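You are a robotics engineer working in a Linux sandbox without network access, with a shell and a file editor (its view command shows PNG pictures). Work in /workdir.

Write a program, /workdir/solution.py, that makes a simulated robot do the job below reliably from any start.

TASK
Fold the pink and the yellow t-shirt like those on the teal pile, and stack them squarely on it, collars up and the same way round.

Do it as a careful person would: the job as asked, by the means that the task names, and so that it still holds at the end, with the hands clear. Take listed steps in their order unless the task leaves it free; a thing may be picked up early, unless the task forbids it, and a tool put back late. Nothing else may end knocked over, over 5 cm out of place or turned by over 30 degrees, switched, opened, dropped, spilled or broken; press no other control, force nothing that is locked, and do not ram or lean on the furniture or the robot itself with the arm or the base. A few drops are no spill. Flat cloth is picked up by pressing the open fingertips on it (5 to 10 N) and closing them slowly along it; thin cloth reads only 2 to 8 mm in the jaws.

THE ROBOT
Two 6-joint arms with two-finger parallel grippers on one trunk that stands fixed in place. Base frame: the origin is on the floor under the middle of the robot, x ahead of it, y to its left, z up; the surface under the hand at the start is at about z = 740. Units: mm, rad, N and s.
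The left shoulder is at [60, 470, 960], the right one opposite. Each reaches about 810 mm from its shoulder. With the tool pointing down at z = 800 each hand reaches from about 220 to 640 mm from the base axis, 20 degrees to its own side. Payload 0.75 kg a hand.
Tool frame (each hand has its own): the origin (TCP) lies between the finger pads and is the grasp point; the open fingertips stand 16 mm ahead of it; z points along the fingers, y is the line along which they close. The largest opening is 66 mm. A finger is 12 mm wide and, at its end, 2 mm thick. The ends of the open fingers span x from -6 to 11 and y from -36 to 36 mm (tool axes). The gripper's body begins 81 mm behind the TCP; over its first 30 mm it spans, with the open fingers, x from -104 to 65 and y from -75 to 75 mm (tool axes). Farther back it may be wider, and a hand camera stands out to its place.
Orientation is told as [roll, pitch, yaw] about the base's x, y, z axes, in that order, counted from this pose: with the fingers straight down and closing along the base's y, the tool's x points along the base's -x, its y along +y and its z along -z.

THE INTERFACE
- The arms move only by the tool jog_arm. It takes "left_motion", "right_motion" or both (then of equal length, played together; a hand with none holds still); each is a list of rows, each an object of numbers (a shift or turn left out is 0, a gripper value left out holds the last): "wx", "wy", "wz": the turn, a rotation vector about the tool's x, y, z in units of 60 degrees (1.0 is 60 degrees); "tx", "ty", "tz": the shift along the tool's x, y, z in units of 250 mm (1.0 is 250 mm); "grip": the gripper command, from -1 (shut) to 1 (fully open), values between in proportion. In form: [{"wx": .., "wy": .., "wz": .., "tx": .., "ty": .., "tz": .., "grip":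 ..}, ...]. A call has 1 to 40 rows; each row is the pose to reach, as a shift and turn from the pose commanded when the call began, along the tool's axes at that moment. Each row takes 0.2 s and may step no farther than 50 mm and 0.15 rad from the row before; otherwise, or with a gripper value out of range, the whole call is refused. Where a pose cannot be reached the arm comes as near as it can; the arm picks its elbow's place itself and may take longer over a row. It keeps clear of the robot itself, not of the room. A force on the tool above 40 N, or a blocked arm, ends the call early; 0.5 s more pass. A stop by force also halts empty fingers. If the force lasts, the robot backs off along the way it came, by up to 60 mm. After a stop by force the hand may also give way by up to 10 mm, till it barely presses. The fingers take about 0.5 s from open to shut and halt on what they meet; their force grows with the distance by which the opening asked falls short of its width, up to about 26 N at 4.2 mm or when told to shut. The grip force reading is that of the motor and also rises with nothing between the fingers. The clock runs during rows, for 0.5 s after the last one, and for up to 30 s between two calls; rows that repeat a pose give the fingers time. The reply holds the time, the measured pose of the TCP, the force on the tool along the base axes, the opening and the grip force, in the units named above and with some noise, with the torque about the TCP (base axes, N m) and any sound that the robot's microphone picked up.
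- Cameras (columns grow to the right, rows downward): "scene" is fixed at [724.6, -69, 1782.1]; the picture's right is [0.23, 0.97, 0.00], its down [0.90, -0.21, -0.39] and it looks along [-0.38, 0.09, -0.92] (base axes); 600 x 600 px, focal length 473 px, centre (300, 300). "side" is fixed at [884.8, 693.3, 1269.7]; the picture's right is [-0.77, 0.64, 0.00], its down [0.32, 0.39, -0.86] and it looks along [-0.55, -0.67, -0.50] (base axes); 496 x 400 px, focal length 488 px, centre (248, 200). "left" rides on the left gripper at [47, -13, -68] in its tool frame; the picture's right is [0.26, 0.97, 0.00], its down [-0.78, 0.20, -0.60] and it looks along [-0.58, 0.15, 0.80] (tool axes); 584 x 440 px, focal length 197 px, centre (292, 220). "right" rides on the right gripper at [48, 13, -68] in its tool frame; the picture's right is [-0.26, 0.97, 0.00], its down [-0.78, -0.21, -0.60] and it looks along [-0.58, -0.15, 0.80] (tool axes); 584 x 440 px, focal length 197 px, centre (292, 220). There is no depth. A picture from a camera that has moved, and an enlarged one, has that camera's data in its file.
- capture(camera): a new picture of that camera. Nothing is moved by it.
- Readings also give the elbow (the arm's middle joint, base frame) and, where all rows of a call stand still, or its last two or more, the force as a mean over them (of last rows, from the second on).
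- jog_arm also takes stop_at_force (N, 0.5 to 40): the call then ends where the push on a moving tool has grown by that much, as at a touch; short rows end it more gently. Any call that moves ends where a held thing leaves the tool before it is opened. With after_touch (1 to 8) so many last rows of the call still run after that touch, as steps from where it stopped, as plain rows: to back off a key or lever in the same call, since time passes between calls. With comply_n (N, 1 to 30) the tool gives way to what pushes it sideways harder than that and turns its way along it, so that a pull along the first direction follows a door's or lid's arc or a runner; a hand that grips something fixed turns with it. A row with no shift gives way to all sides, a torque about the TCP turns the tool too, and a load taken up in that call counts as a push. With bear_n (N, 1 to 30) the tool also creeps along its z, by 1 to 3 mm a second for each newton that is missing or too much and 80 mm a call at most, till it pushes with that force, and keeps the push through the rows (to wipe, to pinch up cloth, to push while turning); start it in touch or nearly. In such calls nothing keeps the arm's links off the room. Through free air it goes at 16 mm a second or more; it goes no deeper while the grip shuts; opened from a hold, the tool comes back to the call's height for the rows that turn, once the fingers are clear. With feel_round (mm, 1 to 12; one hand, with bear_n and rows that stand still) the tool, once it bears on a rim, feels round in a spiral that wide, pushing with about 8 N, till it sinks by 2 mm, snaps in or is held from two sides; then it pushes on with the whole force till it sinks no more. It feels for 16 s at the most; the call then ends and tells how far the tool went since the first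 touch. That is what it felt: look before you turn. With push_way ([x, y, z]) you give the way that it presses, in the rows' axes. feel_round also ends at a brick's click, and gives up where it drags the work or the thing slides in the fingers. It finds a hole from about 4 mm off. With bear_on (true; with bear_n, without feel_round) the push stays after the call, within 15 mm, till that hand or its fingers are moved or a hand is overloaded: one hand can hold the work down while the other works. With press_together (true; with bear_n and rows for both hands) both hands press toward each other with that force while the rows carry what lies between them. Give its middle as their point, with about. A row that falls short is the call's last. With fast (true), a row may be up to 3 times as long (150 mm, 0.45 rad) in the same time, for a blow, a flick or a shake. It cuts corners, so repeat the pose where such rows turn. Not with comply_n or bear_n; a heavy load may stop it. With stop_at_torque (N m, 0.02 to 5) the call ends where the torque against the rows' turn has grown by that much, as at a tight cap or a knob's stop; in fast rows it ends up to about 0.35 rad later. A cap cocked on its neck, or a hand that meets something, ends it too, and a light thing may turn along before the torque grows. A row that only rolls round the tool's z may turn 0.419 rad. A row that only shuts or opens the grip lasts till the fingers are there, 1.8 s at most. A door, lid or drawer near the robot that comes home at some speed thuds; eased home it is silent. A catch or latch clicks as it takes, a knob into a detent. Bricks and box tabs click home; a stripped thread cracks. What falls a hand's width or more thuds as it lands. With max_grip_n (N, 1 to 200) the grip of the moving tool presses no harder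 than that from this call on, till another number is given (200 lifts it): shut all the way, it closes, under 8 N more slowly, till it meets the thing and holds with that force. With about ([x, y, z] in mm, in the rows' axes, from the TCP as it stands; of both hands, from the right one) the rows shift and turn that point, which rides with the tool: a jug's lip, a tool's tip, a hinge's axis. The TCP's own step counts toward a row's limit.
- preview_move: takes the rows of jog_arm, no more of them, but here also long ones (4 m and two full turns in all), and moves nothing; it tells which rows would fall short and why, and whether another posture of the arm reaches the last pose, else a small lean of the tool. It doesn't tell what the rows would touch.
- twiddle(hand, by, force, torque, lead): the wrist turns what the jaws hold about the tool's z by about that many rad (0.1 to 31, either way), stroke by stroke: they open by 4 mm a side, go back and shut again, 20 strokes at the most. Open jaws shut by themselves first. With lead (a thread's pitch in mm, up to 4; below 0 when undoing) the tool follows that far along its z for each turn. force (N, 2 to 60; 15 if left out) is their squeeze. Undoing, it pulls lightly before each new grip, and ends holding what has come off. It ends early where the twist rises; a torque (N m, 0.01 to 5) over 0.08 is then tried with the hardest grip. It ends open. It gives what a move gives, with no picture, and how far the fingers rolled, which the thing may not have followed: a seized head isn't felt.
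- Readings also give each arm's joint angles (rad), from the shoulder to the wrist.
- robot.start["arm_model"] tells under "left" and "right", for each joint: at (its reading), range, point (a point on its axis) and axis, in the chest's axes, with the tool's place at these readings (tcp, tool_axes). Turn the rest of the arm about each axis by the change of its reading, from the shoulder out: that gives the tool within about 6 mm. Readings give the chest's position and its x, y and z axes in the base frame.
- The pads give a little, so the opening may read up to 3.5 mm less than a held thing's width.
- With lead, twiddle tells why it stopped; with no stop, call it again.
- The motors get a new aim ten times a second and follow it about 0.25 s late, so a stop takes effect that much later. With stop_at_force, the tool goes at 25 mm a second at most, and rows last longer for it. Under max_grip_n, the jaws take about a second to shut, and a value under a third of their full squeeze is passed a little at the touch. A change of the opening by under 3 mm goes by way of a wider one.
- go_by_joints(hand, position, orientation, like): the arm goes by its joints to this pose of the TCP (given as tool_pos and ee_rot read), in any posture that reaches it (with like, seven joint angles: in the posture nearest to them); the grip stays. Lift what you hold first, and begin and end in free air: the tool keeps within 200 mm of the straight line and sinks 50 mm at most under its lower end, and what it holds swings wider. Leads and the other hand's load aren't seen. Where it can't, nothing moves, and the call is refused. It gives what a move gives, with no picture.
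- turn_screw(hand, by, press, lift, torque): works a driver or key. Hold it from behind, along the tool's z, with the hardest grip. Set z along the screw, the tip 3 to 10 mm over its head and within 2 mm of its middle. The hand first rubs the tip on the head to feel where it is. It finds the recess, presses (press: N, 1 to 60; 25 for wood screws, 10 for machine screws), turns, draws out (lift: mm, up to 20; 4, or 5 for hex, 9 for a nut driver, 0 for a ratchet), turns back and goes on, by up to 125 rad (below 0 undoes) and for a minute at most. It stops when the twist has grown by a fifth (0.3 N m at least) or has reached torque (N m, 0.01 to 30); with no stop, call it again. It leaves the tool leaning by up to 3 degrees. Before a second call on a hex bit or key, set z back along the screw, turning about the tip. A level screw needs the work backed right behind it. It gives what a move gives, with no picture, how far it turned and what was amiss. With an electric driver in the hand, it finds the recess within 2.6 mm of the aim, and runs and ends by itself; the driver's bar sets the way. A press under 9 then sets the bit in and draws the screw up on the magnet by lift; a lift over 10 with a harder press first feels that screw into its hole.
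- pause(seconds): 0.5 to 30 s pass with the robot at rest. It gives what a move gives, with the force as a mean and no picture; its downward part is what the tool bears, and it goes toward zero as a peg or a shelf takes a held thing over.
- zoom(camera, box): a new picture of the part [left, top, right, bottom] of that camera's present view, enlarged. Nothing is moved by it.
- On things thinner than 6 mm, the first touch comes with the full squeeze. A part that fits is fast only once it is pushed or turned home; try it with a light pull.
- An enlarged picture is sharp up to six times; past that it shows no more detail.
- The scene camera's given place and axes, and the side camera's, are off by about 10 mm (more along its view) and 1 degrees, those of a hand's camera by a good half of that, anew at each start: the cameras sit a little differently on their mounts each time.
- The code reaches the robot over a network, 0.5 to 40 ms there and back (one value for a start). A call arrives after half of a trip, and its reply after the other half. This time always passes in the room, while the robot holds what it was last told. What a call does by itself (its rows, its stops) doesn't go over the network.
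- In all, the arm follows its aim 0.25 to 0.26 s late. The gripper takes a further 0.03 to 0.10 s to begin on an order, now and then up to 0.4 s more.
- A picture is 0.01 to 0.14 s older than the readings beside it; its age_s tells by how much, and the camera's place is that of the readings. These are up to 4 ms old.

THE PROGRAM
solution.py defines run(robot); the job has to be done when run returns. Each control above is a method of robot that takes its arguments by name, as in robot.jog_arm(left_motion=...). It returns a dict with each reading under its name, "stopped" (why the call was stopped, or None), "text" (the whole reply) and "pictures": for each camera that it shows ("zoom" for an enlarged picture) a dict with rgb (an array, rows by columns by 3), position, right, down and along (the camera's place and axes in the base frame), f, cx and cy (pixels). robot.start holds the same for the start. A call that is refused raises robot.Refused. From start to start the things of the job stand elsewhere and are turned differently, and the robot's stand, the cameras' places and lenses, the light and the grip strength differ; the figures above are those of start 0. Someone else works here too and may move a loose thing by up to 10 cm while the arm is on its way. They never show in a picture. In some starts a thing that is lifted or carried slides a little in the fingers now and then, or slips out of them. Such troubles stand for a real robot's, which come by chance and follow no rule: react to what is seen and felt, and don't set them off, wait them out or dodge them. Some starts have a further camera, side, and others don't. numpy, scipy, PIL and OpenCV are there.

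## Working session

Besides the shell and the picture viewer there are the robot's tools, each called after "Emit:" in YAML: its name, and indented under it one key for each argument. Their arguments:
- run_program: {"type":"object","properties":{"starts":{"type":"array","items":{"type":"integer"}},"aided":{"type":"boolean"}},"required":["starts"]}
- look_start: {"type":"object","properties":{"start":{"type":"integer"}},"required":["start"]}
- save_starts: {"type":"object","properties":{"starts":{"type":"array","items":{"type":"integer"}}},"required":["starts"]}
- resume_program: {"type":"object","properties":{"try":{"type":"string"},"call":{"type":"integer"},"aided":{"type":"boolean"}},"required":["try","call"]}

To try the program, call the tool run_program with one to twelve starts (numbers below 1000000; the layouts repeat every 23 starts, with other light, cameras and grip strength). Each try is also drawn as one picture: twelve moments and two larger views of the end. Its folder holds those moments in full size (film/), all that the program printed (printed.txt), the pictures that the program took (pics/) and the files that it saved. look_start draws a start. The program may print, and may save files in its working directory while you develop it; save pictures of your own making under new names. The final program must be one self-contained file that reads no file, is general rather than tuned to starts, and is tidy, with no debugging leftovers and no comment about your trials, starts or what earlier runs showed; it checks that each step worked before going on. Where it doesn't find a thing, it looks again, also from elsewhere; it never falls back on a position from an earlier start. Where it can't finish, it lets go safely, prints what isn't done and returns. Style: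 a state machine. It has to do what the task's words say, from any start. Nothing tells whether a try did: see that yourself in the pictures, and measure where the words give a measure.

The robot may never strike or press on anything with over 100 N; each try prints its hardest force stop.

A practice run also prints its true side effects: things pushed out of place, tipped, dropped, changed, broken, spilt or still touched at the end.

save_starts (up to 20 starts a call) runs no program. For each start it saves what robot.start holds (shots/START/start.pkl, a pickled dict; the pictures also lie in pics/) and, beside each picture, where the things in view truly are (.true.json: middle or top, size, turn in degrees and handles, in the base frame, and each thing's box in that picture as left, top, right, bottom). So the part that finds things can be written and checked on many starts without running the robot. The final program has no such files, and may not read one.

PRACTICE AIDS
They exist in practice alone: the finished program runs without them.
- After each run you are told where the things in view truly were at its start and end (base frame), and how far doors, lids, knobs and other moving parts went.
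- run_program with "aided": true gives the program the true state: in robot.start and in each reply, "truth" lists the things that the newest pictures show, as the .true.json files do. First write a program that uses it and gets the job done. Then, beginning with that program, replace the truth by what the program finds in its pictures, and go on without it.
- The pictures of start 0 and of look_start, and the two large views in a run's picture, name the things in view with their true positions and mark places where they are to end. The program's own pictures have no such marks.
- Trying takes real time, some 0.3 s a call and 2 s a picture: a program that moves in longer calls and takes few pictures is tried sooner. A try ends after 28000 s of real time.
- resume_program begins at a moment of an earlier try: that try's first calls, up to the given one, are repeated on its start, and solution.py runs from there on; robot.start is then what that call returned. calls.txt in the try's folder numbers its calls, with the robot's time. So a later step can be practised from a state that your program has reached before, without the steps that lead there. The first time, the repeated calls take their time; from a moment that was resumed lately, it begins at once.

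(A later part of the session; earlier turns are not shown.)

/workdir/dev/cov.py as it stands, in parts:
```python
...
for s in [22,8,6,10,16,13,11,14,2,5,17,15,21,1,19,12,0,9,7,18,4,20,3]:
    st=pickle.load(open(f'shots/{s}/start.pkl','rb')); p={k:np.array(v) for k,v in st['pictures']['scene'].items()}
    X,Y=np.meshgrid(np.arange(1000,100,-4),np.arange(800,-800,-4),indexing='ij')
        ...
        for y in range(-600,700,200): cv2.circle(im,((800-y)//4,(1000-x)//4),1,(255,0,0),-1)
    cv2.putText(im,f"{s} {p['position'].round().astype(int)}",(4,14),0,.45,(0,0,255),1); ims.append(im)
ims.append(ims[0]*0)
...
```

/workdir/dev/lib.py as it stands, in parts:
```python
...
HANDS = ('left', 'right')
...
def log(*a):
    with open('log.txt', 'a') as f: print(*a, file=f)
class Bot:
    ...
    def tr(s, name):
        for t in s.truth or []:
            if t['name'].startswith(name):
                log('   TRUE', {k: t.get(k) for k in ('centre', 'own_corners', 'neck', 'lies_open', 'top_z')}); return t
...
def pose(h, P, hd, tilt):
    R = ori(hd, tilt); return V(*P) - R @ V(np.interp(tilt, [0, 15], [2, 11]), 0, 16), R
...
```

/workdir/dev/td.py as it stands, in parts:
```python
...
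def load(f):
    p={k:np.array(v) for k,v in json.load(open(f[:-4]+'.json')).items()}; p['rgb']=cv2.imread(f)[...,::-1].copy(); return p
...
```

View /workdir/view/t.png

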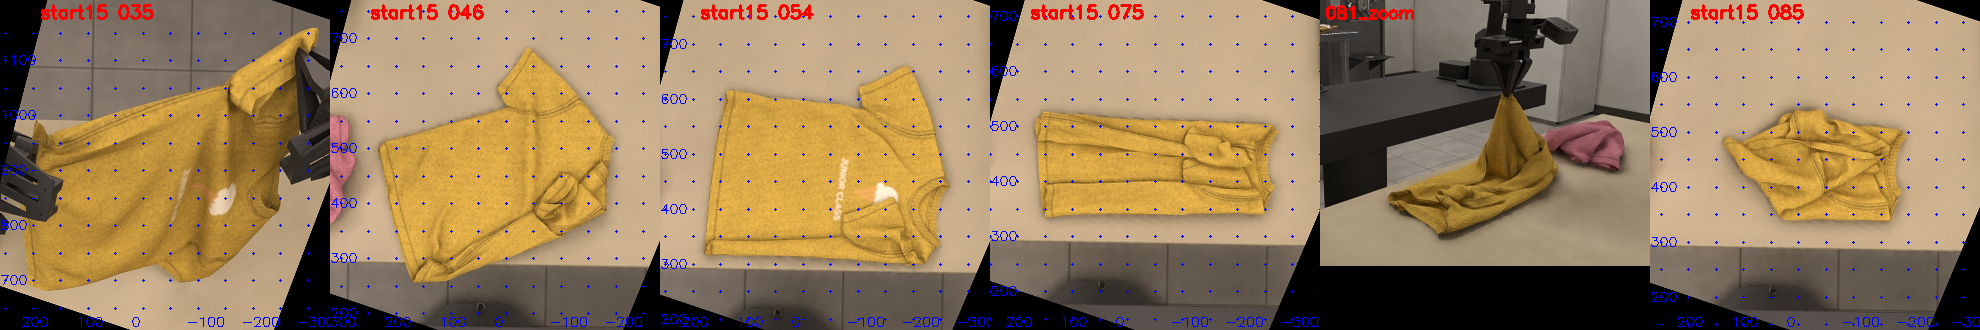

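```bash
cd /workdir; mkdir -p src; cat > src/a_motion.py <<'E'
"""Fold the pink and the yellow t-shirt and stack them on the teal pile.

Each shirt is shaken out, laid flat across the table, folded in from both sides
and halved. The pile is then slid to where both hands reach it, the folded
shirts are turned over onto it, and it is slid back to its place.
Lengths are in mm, angles in degrees, and heights count from the table top.
"""
from collections import Counter, namedtuple

import cv2
import numpy as np
from scipy import ndimage
from scipy.optimize import least_squares
from scipy.spatial import cKDTree
from scipy.spatial.transform import Rotation, Slerp

LEFT, RIGHT = HANDS = ('left', 'right')
SIDE = {LEFT: 1, RIGHT: -1}
OTHER = {LEFT: RIGHT, RIGHT: LEFT}
TABLE_Z = 740.


class Mishap(Exception):
    """A step did not go as planned."""


def vec(*values):
    return np.array(values, float)


def norm(v):
    return np.linalg.norm(v, axis=-1)


def unit(v):
    return v / (norm(v) + 1e-9)


def toward(angle):
    return vec(np.cos(np.radians(angle)), np.sin(np.radians(angle)))


def angle_of(v):
    return np.degrees(np.arctan2(v[1], v[0]))


def wrap(angle, period=360):
    return (angle + period / 2) % period - period / 2


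# ---------------------------------------------------------------- kinematics

SHOULDER = {LEFT: vec(60, 470, 960), RIGHT: vec(60, -470, 960)}
UPPER_ARM, FOREARM, HAND, FINGERTIP, ELBOW_OFFSET = 305.9, 300., 200., 16., 0.1974
SWINGS, TILTS = (a.ravel() for a in np.meshgrid(np.arange(-90, 91, 2.), np.arange(-30, 120, 1.)))
LEANS = np.radians(sorted(np.arange(-90, 110, .5), key=abs))


class Pose(namedtuple('Pose', 'tcp axes')):
    def shifted(self, x=0., y=0., z=0.):
        return Pose(self.tcp + vec(x, y, z), self.axes)

    @property
    def tip(self):
        return self.tcp + self.axes @ vec(2.5, 0, FINGERTIP)


def forearm(hand, wrist, slack=0.):
    """Whether the wrist is in reach, the arm's bearing and the forearm's angle from straight up (rad)."""
    w = wrist - SHOULDER[hand]
    radius = np.hypot(w[..., 0], w[..., 1]) + slack
    span, slope = np.hypot(radius, w[..., 2]), np.arctan2(radius, w[..., 2])

    def corner(near, far):
        return np.arccos(np.clip((near ** 2 + span ** 2 - far ** 2) / (2 * near * span), -1, 1))

    in_reach = (span < 597) & (slope - corner(UPPER_ARM, FOREARM) - ELBOW_OFFSET < 1.2)
    return in_reach, np.arctan2(w[..., 1], w[..., 0]), slope + corner(FOREARM, UPPER_ARM)


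def feasible(hand, tcp, fingers, slack=0.):
    """Whether the arm gets there without passing through a straight wrist."""
    in_reach, bearing, slope = forearm(hand, tcp - fingers * HAND, slack)
    outward = fingers[..., 0] * np.cos(bearing) + fingers[..., 1] * np.sin(bearing)
    inward = SIDE[hand] * (fingers[..., 0] * np.sin(bearing) - fingers[..., 1] * np.cos(bearing))
    bend = outward * np.cos(slope) - fingers[..., 2] * np.sin(slope)
    return in_reach & (bend + 3 * np.maximum(0, inward - .15) > .17)


def pointing(heading, tilt):
    heading, tilt = np.broadcast_arrays(np.radians(heading), np.radians(tilt))
    return np.stack([np.sin(tilt) * np.cos(heading), np.sin(tilt) * np.sin(heading), -np.cos(tilt)], -1)


def tool_axes(heading, tilt, roll=0.):
    return Rotation.from_euler('ZYZ', [heading, -tilt, roll], degrees=True).as_matrix() @ np.diag([-1., 1., -1.])


def steepest(height):
    """The tilt at which the gripper's body still clears the table."""
    return np.interp(height, [2, 40, 120], [52, 72, 120])


def reach(height):
    """How far from its shoulder a hand's fingertips get at this height."""
    fingers = pointing(0, np.arange(30, steepest(height) + 1, 2.))
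    radii = np.arange(450, 820, 2.)
    tips = vec(*SHOULDER[LEFT][:2], TABLE_Z + height) + radii[:, None, None] * vec(1, 0, 0)
    return radii[feasible(LEFT, tips - FINGERTIP * fingers, fingers, 6).any(1)].max(initial=450)


def overreach(hand, xy, height=0.):
    return norm(xy - SHOULDER[hand][:2]) - reach(height)


def farthest_x(hand, y, height):
    return SHOULDER[hand][0] + np.sqrt(max(0, reach(height) ** 2 - (y - SHOULDER[hand][1]) ** 2))


def crossing(x, height=0.):
    """How far a hand gets past the robot's middle at this x."""
    return np.sqrt(max(0, reach(height) ** 2 - (x - SHOULDER[LEFT][0]) ** 2)) - SHOULDER[LEFT][1]


def radial(hand, xy):
    return angle_of(vec(*xy) - SHOULDER[hand][:2])


def at(hand, xy, height, heading=None, tilt=0., roll=0., gap=0.):
    """The feasible pose nearest to the wish, with the lowest corner of the fingertips at xy and height.

    The fingers lean by tilt toward heading (outward from the shoulder if None); gap is the jaws' opening.
    """
    xy = vec(*xy)
    xy -= max(0, overreach(hand, xy, height)) * toward(radial(hand, xy))
    headings = (radial(hand, xy) if heading is None else heading) + SWINGS
    tip, fingers = vec(*xy, TABLE_Z + height), pointing(headings, TILTS)
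    allowed = feasible(hand, tip - FINGERTIP * fingers, fingers, 3) & (TILTS <= steepest(height) + 1)
    best = np.where(allowed, 2 * SWINGS ** 2 + (TILTS - tilt) ** 2, np.inf).argmin()
    if not allowed[best]:
        raise Mishap(f'the {hand} hand does not reach {tip.round()}')
    if abs(roll) > 165:
        _, bearing, slope = forearm(hand, tip - (HAND + FINGERTIP) * fingers[best])
        hinge = unit(np.cross(pointing(np.degrees(bearing), 180 - np.degrees(slope)), fingers[best]))
        limit = 168 + np.degrees(np.arccos(np.clip(hinge @ tool_axes(headings[best], TILTS[best])[:, 1], -1, 1)))
        roll = np.clip(roll, -limit, limit)
    axes = tool_axes(headings[best], TILTS[best], roll)
    low = np.clip(-4 * axes[2], -1, 1)
    return Pose(tip - axes @ vec(2.5 + 8.5 * low[0], gap / 2 * low[1], FINGERTIP), axes)


def leaned(hand, tcp, axes):
    """The axes, leaned outward or inward by as little as makes the pose feasible."""
    if feasible(hand, tcp, axes[:, 2]):
        return axes
    turns = Rotation.from_rotvec(LEANS[:, None] * vec(*toward(radial(hand, tcp[:2]) - 90), 0))
    return turns[int(feasible(hand, tcp, turns.apply(axes[:, 2])).argmax())].as_matrix() @ axes


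# -------------------------------------------------------------------- motion

SHUT, AJAR, OPEN = -1., -.3, 1.
HELD_WIDTH = .6
Leg = namedtuple('Leg', 'poses grip step rows', defaults=(None, 70., 1))


def raised(poses, z):
    return {hand: pose.shifted(z=z) for hand, pose in poses.items()}


def rest(rows):
    return Leg({}, rows=rows)


def aside(*hands):
    """A leg that clears the view of the table's middle."""
    return Leg({h: at(h, (330, 480 * SIDE[h]), 245) for h in hands}, step=120)


def parked(*hands):
    """A leg that clears the view of the whole table."""
    return Leg({h: at(h, (200, 760 * SIDE[h]), 295) for h in hands}, step=120)


class Arms:
    def __init__(self, robot):
        self.robot = robot
        self.reply = robot.start
        self.aim = {h: self.measured(h) for h in HANDS}

    def measured(self, hand):
        turn = Rotation.from_euler('xyz', self.reply[f'{hand}_ee_rot']).as_matrix()
        return Pose(vec(*self.reply[f'{hand}_tool_pos']), turn @ tool_axes(0, 0))

    def holds(self, hand):
        return HELD_WIDTH < self.reply[f'{hand}_gripper_width'] < 19

    def holding(self):
        return [h for h in HANDS if self.holds(h)]

    def require_hold(self, *hands):
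        for hand in hands:
            if not self.holds(hand):
                raise Mishap(f'the {hand} hand has lost the cloth')

    def rows(self, legs):
        """Cut the legs into rows of (pose, grip) for every hand that they move."""
        here = {h: self.aim[h] for h in HANDS if any(h in leg.poses for leg in legs)}
        rows, fine = {h: [] for h in here}, np.linspace(0, 1, 31)
        for leg in legs:
            goal, turns, cost = {**here, **leg.poses}, {}, np.full(30, 1e-6)
            for h in here:
                way = goal[h].tcp - here[h].tcp
                plain = Slerp([0, 1], Rotation.from_matrix([here[h].axes, goal[h].axes]))(fine).as_matrix()
                turns[h] = Rotation.from_matrix(
                    [plain[0]] + [leaned(h, here[h].tcp + k * way, a) for k, a in zip(fine[1:], plain[1:])])
                turning = (turns[h][1:] * turns[h][:-1].inv()).magnitude() / (.38 if leg.step > 90 else .28)
                cost = np.maximum(cost, np.maximum(norm(way) / 30 / leg.step, turning))
            total = np.r_[0, np.cumsum(cost)]
            count = int(max(leg.rows, np.ceil(total[-1])))
            shares = np.interp(np.linspace(0, total[-1], count + 1)[1:], total, fine)
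            for h in here:
                grip = leg.grip if h in leg.poses else None
                rows[h] += [(Pose(here[h].tcp + k * (goal[h].tcp - here[h].tcp), axes), grip)
                            for k, axes in zip(shares, Slerp(fine, turns[h])(shares).as_matrix())]
                here[h] = rows[h][-1][0]
        return rows

    def encode(self, hand, pose, grip):
        start = self.aim[hand]
        shift = start.axes.T @ (pose.tcp - start.tcp) / 250
        turn = Rotation.from_matrix(start.axes.T @ pose.axes).as_rotvec() / (np.pi / 3)
        row = dict(zip(('tx', 'ty', 'tz', 'wx', 'wy', 'wz'), map(float, (*shift, *turn))))
        return row if grip is None else {**row, 'grip': float(grip)}

    def move(self, *legs):
        rows = self.rows(legs)
        for first in range(0, max(map(len, rows.values())), 40):
            part = {h: r[first:first + 40] for h, r in rows.items()}
            motions = {f'{h}_motion': [self.encode(h, *row) for row in part[h]] for h in part}
            try:
                self.reply = self.robot.jog_arm(fast=True, **motions)
            except self.robot.Refused as refusal:
                raise Mishap(f'a move was refused: {refusal}') from refusal
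            if self.reply['stopped'] or 'out of reach' in self.reply['text']:
                self.aim.update({h: self.measured(h) for h in (HANDS if self.reply['stopped'] else part)})
                raise Mishap(f"a move ended early: {self.reply['stopped'] or 'out of reach'}")
            self.aim.update({h: part[h][-1][0] for h in part})

    def release(self, *hands):
        poses = {h: self.aim[h] for h in hands}
        self.move(Leg(poses, AJAR), Leg(raised(poses, 40), step=25), Leg(raised(poses, 110)), aside(*hands))


E
cat > src/b_vision.py <<'E'
# -------------------------------------------------------------------- vision

MAP_ORIGIN, MAP_CELL, MAP_SIZE = vec(100, -850), 2., (475, 850)
PILE_LENGTH, PILE_WIDTH, PILE_HEIGHT = 212., 180., 42.

# Half the outline of a flat shirt: (across from its middle line, down from the collar).
HALF_SHIRT = [(0, 12), (30, 8), (48, 0), (56, 14), (100, 28), (138, 46), (190, 74), (238, 104), (196, 182),
              (158, 180), (155, 427), (0, 427)]
SHIRT_LENGTH = 427.


def shirt_distances():
    """Signed distance to a flat shirt's outline, indexed by (down + 300, across + 500)."""
    outline = np.array(HALF_SHIRT + [(-w, s) for w, s in HALF_SHIRT[::-1]], np.int32)
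    inside = cv2.fillPoly(np.zeros((1000, 1000), np.uint8), [outline + (500, 300)], 1)
    return cv2.distanceTransform(1 - inside, cv2.DIST_L2, 5) - cv2.distanceTransform(inside, cv2.DIST_L2, 5)


SHIRT_DISTANCES = shirt_distances()


class Frame(namedtuple('Frame', 'origin angle hand', defaults=(1,))):
    """Axes on the table: the first points along angle, the second to its left, or its right with hand -1."""

    @property
    def axes(self):
        return np.stack([toward(self.angle), self.hand * toward(self.angle + 90)])

    def point(self, along, across):
        return self.origin + np.stack(np.broadcast_arrays(along, across), -1) @ self.axes

    def local(self, points):
        return (points - self.origin) @ self.axes.T


Box = namedtuple('Box', 'frame length width')


def projection(picture):
    """The matrix that takes a point of the base frame to a pixel."""
    lens = np.array([[picture['f'], 0, picture['cx']], [0, picture['f'], picture['cy']], [0, 0, 1]])
    turn = np.stack([picture['right'], picture['down'], picture['along']])
    return lens @ np.c_[turn, -turn @ picture['position']]


def from_above(picture, height, offset):
    """The picture as a map of the level plane at this height."""
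    x, y = MAP_ORIGIN - offset
    plane = np.array([[MAP_CELL, 0, x], [0, MAP_CELL, y], [0, 0, TABLE_Z + height], [0, 0, 1]])
    rgb = cv2.GaussianBlur(np.maximum(picture['rgb'], 1).astype(np.uint8), (3, 3), .8)
    return cv2.warpPerspective(rgb, projection(picture) @ plane, MAP_SIZE,
                               flags=cv2.INTER_LINEAR | cv2.WARP_INVERSE_MAP)


def chroma(rgb):
    return -np.diff(np.log(rgb.astype(np.float32) + 4), axis=-1)


def cells(points):
    column, row = np.moveaxis(np.rint((points - MAP_ORIGIN) / MAP_CELL).astype(int), -1, 0)
    return row.clip(0, MAP_SIZE[1] - 1), column.clip(0, MAP_SIZE[0] - 1)


def points_of(mask):
    return np.argwhere(mask)[:, ::-1] * MAP_CELL + MAP_ORIGIN


def grid(first, second):
    return np.stack(np.meshgrid(first, second, indexing='ij'), -1)


def disc(radius):
    return cv2.getStructuringElement(cv2.MORPH_ELLIPSE, (2 * int(radius / MAP_CELL) + 1,) * 2)


class Patch:
    """The cloth of one colour, seen from above."""

    def __init__(self, coloured, hidden):
        contours, _ = cv2.findContours(cv2.morphologyEx(coloured, cv2.MORPH_CLOSE, disc(6)),
                                       cv2.RETR_EXTERNAL, cv2.CHAIN_APPROX_NONE)
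        contour = max(contours, key=cv2.contourArea)
        self.mask = cv2.fillPoly(np.zeros_like(coloured), [contour], 1)
        self.outline = contour[:, 0] * MAP_CELL + MAP_ORIGIN
        self.edges = self.outline[cv2.dilate(hidden, disc(8))[cells(self.outline)] == 0]
        self.points = points_of(self.mask)
        self.middle = self.points.mean(0)
        self.area = len(self.points) * MAP_CELL ** 2
        self.depth = cv2.distanceTransform(self.mask, cv2.DIST_L2, 5) * MAP_CELL
        self.printed = np.zeros_like(coloured)

    def inside(self, point, depth):
        """The point nearest to the given one that lies this deep in the cloth."""
        deep = self.points[self.depth[cells(self.points)] >= min(depth, self.depth.max())]
        return deep[norm(deep - point).argmin()]

    def extent(self, frame, axis, position, band=8):
        """Where the cloth begins and ends along one axis of the frame, at a position on the other."""
        local = frame.local(self.points)
        distance = np.abs(local[:, 1 - axis] - position)
        values = local[distance < distance.min() + band, axis]
        return values.min(), values.max()

    def box(self, angle):
        """The rectangle that the cloth fills, its length taken along the side nearest to angle."""
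        centre, _, turn = cv2.minAreaRect(self.outline.astype(np.float32))
        start = Frame(vec(*centre), angle + wrap(turn - angle, 90))

        def misfit(q):
            return (np.abs(Frame(q[:2], q[2]).local(self.outline)) - q[3:] / 2).max(1)

        size = np.ptp(start.local(self.outline), axis=0) - 10
        q = least_squares(misfit, [*centre, start.angle, *size], loss='soft_l1', f_scale=3).x
        return Box(Frame(q[:2], q[2]), *q[3:])

    def flat_shirt(self):
        """Fit a shirt lying across the table to the far part of the outline.

        Gives its frame (down from the collar, across away from the robot) and the share of
        its far hem, side and shoulder that the outline bears out.
        """
        edges = self.edges[self.edges[:, 0] > self.middle[0] - 40]
        if len(edges) < 100:
            return Frame(self.middle, 90, -1), 0.
        some, tree = edges[::len(edges) // 70], cKDTree(self.outline)
        shifts = grid(np.arange(130, 300, 8), np.arange(-50, 100, 8)).reshape(-1, 1, 2)
        seams = [np.linspace(a, b, 12) for a, b in
                 (((427, 10), (427, 150)), ((420, 155), (210, 158)), ((15, 58), (44, 134)))]
        fits = []
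        for hand in (1, -1):
            starts = []
            for angle in np.arange(-44, 45, 4) - 90 * hand:
                index = (Frame(self.middle, angle, hand).local(some) + shifts + (300, 500)).astype(int).clip(0, 999)
                distance = SHIRT_DISTANCES[index[..., 0], index[..., 1]]
                cost = (np.minimum(np.abs(distance), 14) + np.clip(distance - 14, 0, 20)).mean(1)
                starts.append((cost.min(), *Frame(self.middle, angle, hand).point(*-shifts[cost.argmin(), 0]), angle))

            def misfit(q, hand=hand):
                local = Frame(q[:2], q[2], hand).local(edges[::2]) + (300, 500)
                return ndimage.map_coordinates(SHIRT_DISTANCES, local.T, order=1, output=float, mode='nearest')

            fit = least_squares(misfit, min(starts)[1:], loss='cauchy', f_scale=4, x_scale=[1, 1, .3])
            fits.append((fit.cost, hand, Frame(fit.x[:2], fit.x[2], hand)))
        frame = min(fits)[2]
        return frame, np.mean([tree.query(frame.point(*seam.T))[0] < 13 for seam in seams])

    def print_share(self, frame, along, across):
        """How much of this part of the cloth shows the white print."""
        return self.printed[cells(frame.point(*grid(np.arange(*along, 2), np.arange(*across, 2)).T))].mean()


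class Eyes:
    """The fixed cameras."""

    def __init__(self, robot):
        self.robot = robot
        self.offset = vec(0, 0)
        self.whole = robot.start['pictures']['scene']
        self.tone, self.brightness = vec(0, 0), 0.

    def capture(self):
        self.whole = self.robot.capture(camera='scene')['pictures']['scene']
        return self.whole

    def zoom(self, xy, size):
        u, v, depth = projection(self.whole) @ vec(*xy, TABLE_Z, 1)
        rows, columns = self.whole['rgb'].shape[:2]
        half = int(min(size / 2 * self.whole['f'] / depth, rows / 2, columns / 2))
        u, v = int(np.clip(u / depth, half, columns - half)), int(np.clip(v / depth, half, rows - half))
        return self.robot.zoom(camera='scene', box=[u - half, v - half, u + half, v + half])['pictures']['zoom']

    def survey_table(self):
        """Learn the table's colour and give the x of its near edge."""
        view = from_above(self.capture(), 0, self.offset)
        top = view[cells(grid(np.arange(470, 780, 6), np.arange(-250, 250, 6)))].reshape(-1, 3)
        top = top[top[:, 1] > .75 * np.percentile(top[:, 1], 75)]
        self.tone, self.brightness = np.median(chroma(top), 0), np.median(top[:, 1])
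        xs = np.arange(130, 560, 2.)
        profile = np.median(view[cells(grid(xs, np.arange(-110, 110, 2)))], axis=1)
        unlike = 3 * norm(chroma(profile) - self.tone) + np.abs(np.log((profile[:, 1] + 4) / self.brightness))
        step = np.minimum(unlike[:-6], .8) - unlike[6:]
        beyond = np.maximum.accumulate(unlike[::-1])[::-1][6:]
        return xs[3:-3][(step - beyond).argmax()]

    def patch(self, picture, colour, height):
        view = from_above(picture, height, self.offset)
        red, yellow = np.moveaxis(chroma(view) - self.tone, -1, 0)
        strength = {'yellow': np.where(red > -.15, yellow / .64, 0),
                    'pink': np.where((red > .08) & (yellow < .05), (red - yellow) / .66, 0),
                    'teal': -red / .85}[colour]
        lit = view.max(-1) > .27 * self.brightness
        coloured = cv2.morphologyEx(((strength > .45) & lit).astype(np.uint8), cv2.MORPH_OPEN, disc(4))
        if coloured.sum() * MAP_CELL ** 2 < 2500:
            return None
        dark = (view.max(-1) < .45 * self.brightness) & (coloured == 0)
        patch = Patch(coloured, cv2.morphologyEx(dark.astype(np.uint8), cv2.MORPH_OPEN, disc(6)))
        pale = strength < .5 * np.median(strength[coloured > 0])
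        patch.printed = pale & (view[..., 1] > .8 * self.brightness) & (patch.depth > 4)
        return patch

    def look(self, colour, height=4.):
        """The cloth of this colour, from an enlarged picture, or None."""
        rough = self.patch(self.capture(), colour, height)
        if rough is None:
            return None
        low, high = rough.outline.min(0), rough.outline.max(0)
        return self.patch(self.zoom((low + high) / 2, norm(high - low) + 100), colour, height)

    def has_moved(self, colour, patch, height=4.):
        now = self.patch(self.capture(), colour, height)
        return now is not None and (cv2.dilate(patch.mask, disc(10))[cells(now.points)] == 0).sum() > 350

    def fingertip(self, picture, pose):
        """Where the picture shows shut fingertips that stand on the table, or None."""
        view, tip = from_above(picture, 0, self.offset), pose.tip
        sight = tip - picture['position']
        forward = unit((pose.axes[:, 2] - sight * pose.axes[2, 2] / sight[2])[:2])
        dark = points_of(view.max(-1) < .5 * self.brightness)
        dark = dark[norm(dark - tip[:2]) < 60]
        if len(dark) < 30:
            return None
        ahead = dark @ forward
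        end = dark[ahead > ahead.max() - 7].mean(0)
        return end if norm(end - tip[:2]) < 45 else None

    def pile(self):
        """The frame of the teal pile's top (along it toward the collar), or None."""
        patch = self.look('teal', PILE_HEIGHT - 3)
        if patch is None or len(patch.edges) < 60:
            return None
        camera = self.whole['position']
        shrink = (PILE_HEIGHT - 8) / (camera[2] - TABLE_Z)
        half = vec(PILE_LENGTH, PILE_WIDTH) / 2

        def misfit(q):
            frame = Frame(q[:2], q[2])
            below, local = frame.local(camera[:2]), frame.local(patch.edges)
            high, low = half + shrink * np.maximum(0, below - half), -half + shrink * np.minimum(0, below + half)
            return np.maximum(local - high, low - local).max(1)

        corner = vec(patch.edges[:, 0].min() + half[0], patch.edges[:, 1].max() - half[1])
        q = least_squares(misfit, [*corner, 0], loss='cauchy', f_scale=3).x
        return Frame(q[:2], q[2])


E
cat > dev/t_vis.py <<'E'
import pickle,json,glob,sys
exec(open('src/a_motion.py').read()+open('src/b_vision.py').read())
np.set_printoptions(precision=1,suppress=True)
ims=[]
for s in [22,8,6,10,16,13,11,14,2,5,17,15,21,1,19,12,0,9,7,18,4,20,3,46]:
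    st=pickle.load(open(f'shots/{s}/start.pkl','rb'))
    class R:
        start=st
        def capture(s,camera): return st
        def zoom(s,camera,box): return {'pictures':{'zoom':st['pictures']['scene']}}
    e=Eyes(R()); edge=e.survey_table(); p=e.pile()
    T=json.load(open(glob.glob(f'shots/{s}/pics/*scene.true.json')[0]))['things']
    t=[x for x in T if 'teal' in x['name']]
    o=f'{s} edge {edge} pile {p and p.origin} {p and round(p.angle,1)}'
    if t: o+=f" err {p.origin-t[-1]['centre'][:2]} {p.angle-t[-1]['yaw']-90:.1f}"
    for c in('pink','yellow'):
        P=e.look(c,15); q=P.edges[norm(P.edges-P.middle).argmax()]; tr=[x for x in T if x['name'].startswith(c)]
        if tr: o+=f" {c} {norm(q-tr[0]['own_corners'][3][:2]):.0f}"
        v=from_above(st['pictures']['scene'],15,e.offset); r,cc=cells(P.middle); cv2.circle(v,tuple(int(a) for a in cells(P.inside(q,13))[::-1]),3,(0,0,255),-1)
        v=np.pad(v,((0,0),(20,0),(0,0))); ims.append(v[r-80:r+80,cc-60:cc+100].transpose(1,0,2)[::-1,::-1,::-1])
    print(o)
cv2.imwrite('view/t.png',np.vstack([np.hstack(ims[i:i+12]) for i in range(0,48,12)]))
print([(h,reach(h)) for h in (-10,0,17,40,60,100,230,400,520)])
E
python3 dev/t_vis.py
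```

```text
22 edge 552.0 pile [ 642.5 -784.2] -177.6 pink 226 yellow 35
8 edge 212.0 pile [ 542.8 -401.7] -3.1 pink 51 yellow 32
6 edge 474.0 pile [ 585.3 -443.4] 1.3 pink 219 yellow 66
10 edge 552.0 pile [ 685.2 -547.8] -176.5 pink 212 yellow 27
16 edge 366.0 pile [ 612.9 -341.7] 0.6 pink 55 yellow 73
13 edge 288.0 pile [ 645.4 -397.4] -1.1 pink 46 yellow 37
11 edge 552.0 pile [ 639.7 -371.1] -1.0 pink 38 yellow 214
14 edge 516.0 pile [ 668.4 -404.9] -0.2 pink 66 yellow 242
2 edge 282.0 pile [ 686.9 -343.7] 0.7 pink 27 yellow 39
5 edge 540.0 pile [ 681.2 -320.9] -0.5 pink 19 yellow 77
17 edge 292.0 pile [ 690.8 -431.2] -2.2 pink 31 yellow 48
15 edge 288.0 pile [ 677.5 -437.6] -0.4 pink 39 yellow 59
21 edge 306.0 pile [ 710.3 -487.7] 0.6 pink 12 yellow 62
1 edge 364.0 pile [ 709.9 -323.2] -0.6 pink 182 yellow 48
19 edge 326.0 pile [ 729.8 -499.4] 0.4 pink 28 yellow 44
12 edge 430.0 pile [ 748.6 -384.2] 0.3 pink 21 yellow 44
0 edge 352.0 pile [ 745.7 -399.4] -2.7 pink 54 yellow 32
9 edge 344.0 pile [ 740.8 -375. ] 1.5 pink 26 yellow 52
7 edge 352.0 pile [ 743.2 -360.4] 0.8 pink 38 yellow 51
18 edge 404.0 pile [ 803.7 -433. ] 1.0 pink 43 yellow 37
4 edge 420.0 pile [ 813.1 -340.6] 0.9 pink 31 yellow 51
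20 edge 444.0 pile [ 848.5 -402.9] -1.0 pink 41 yellow 35
3 edge 444.0 pile [ 856.2 -377.7] 3.0 pink 29 yellow 31
46 edge 362.0 pile [ 718.4 -379.4] -3.5 pink 164 yellow 45
[(-10, np.float64(722.0)), (0, np.float64(730.0)), (17, np.float64(740.0)), (40, np.float64(752.0)), (60, np.float64(760.0)), (100, np.float64(778.0)), (230, np.float64(794.0)), (400, np.float64(776.0)), (520, np.float64(736.0))]
```

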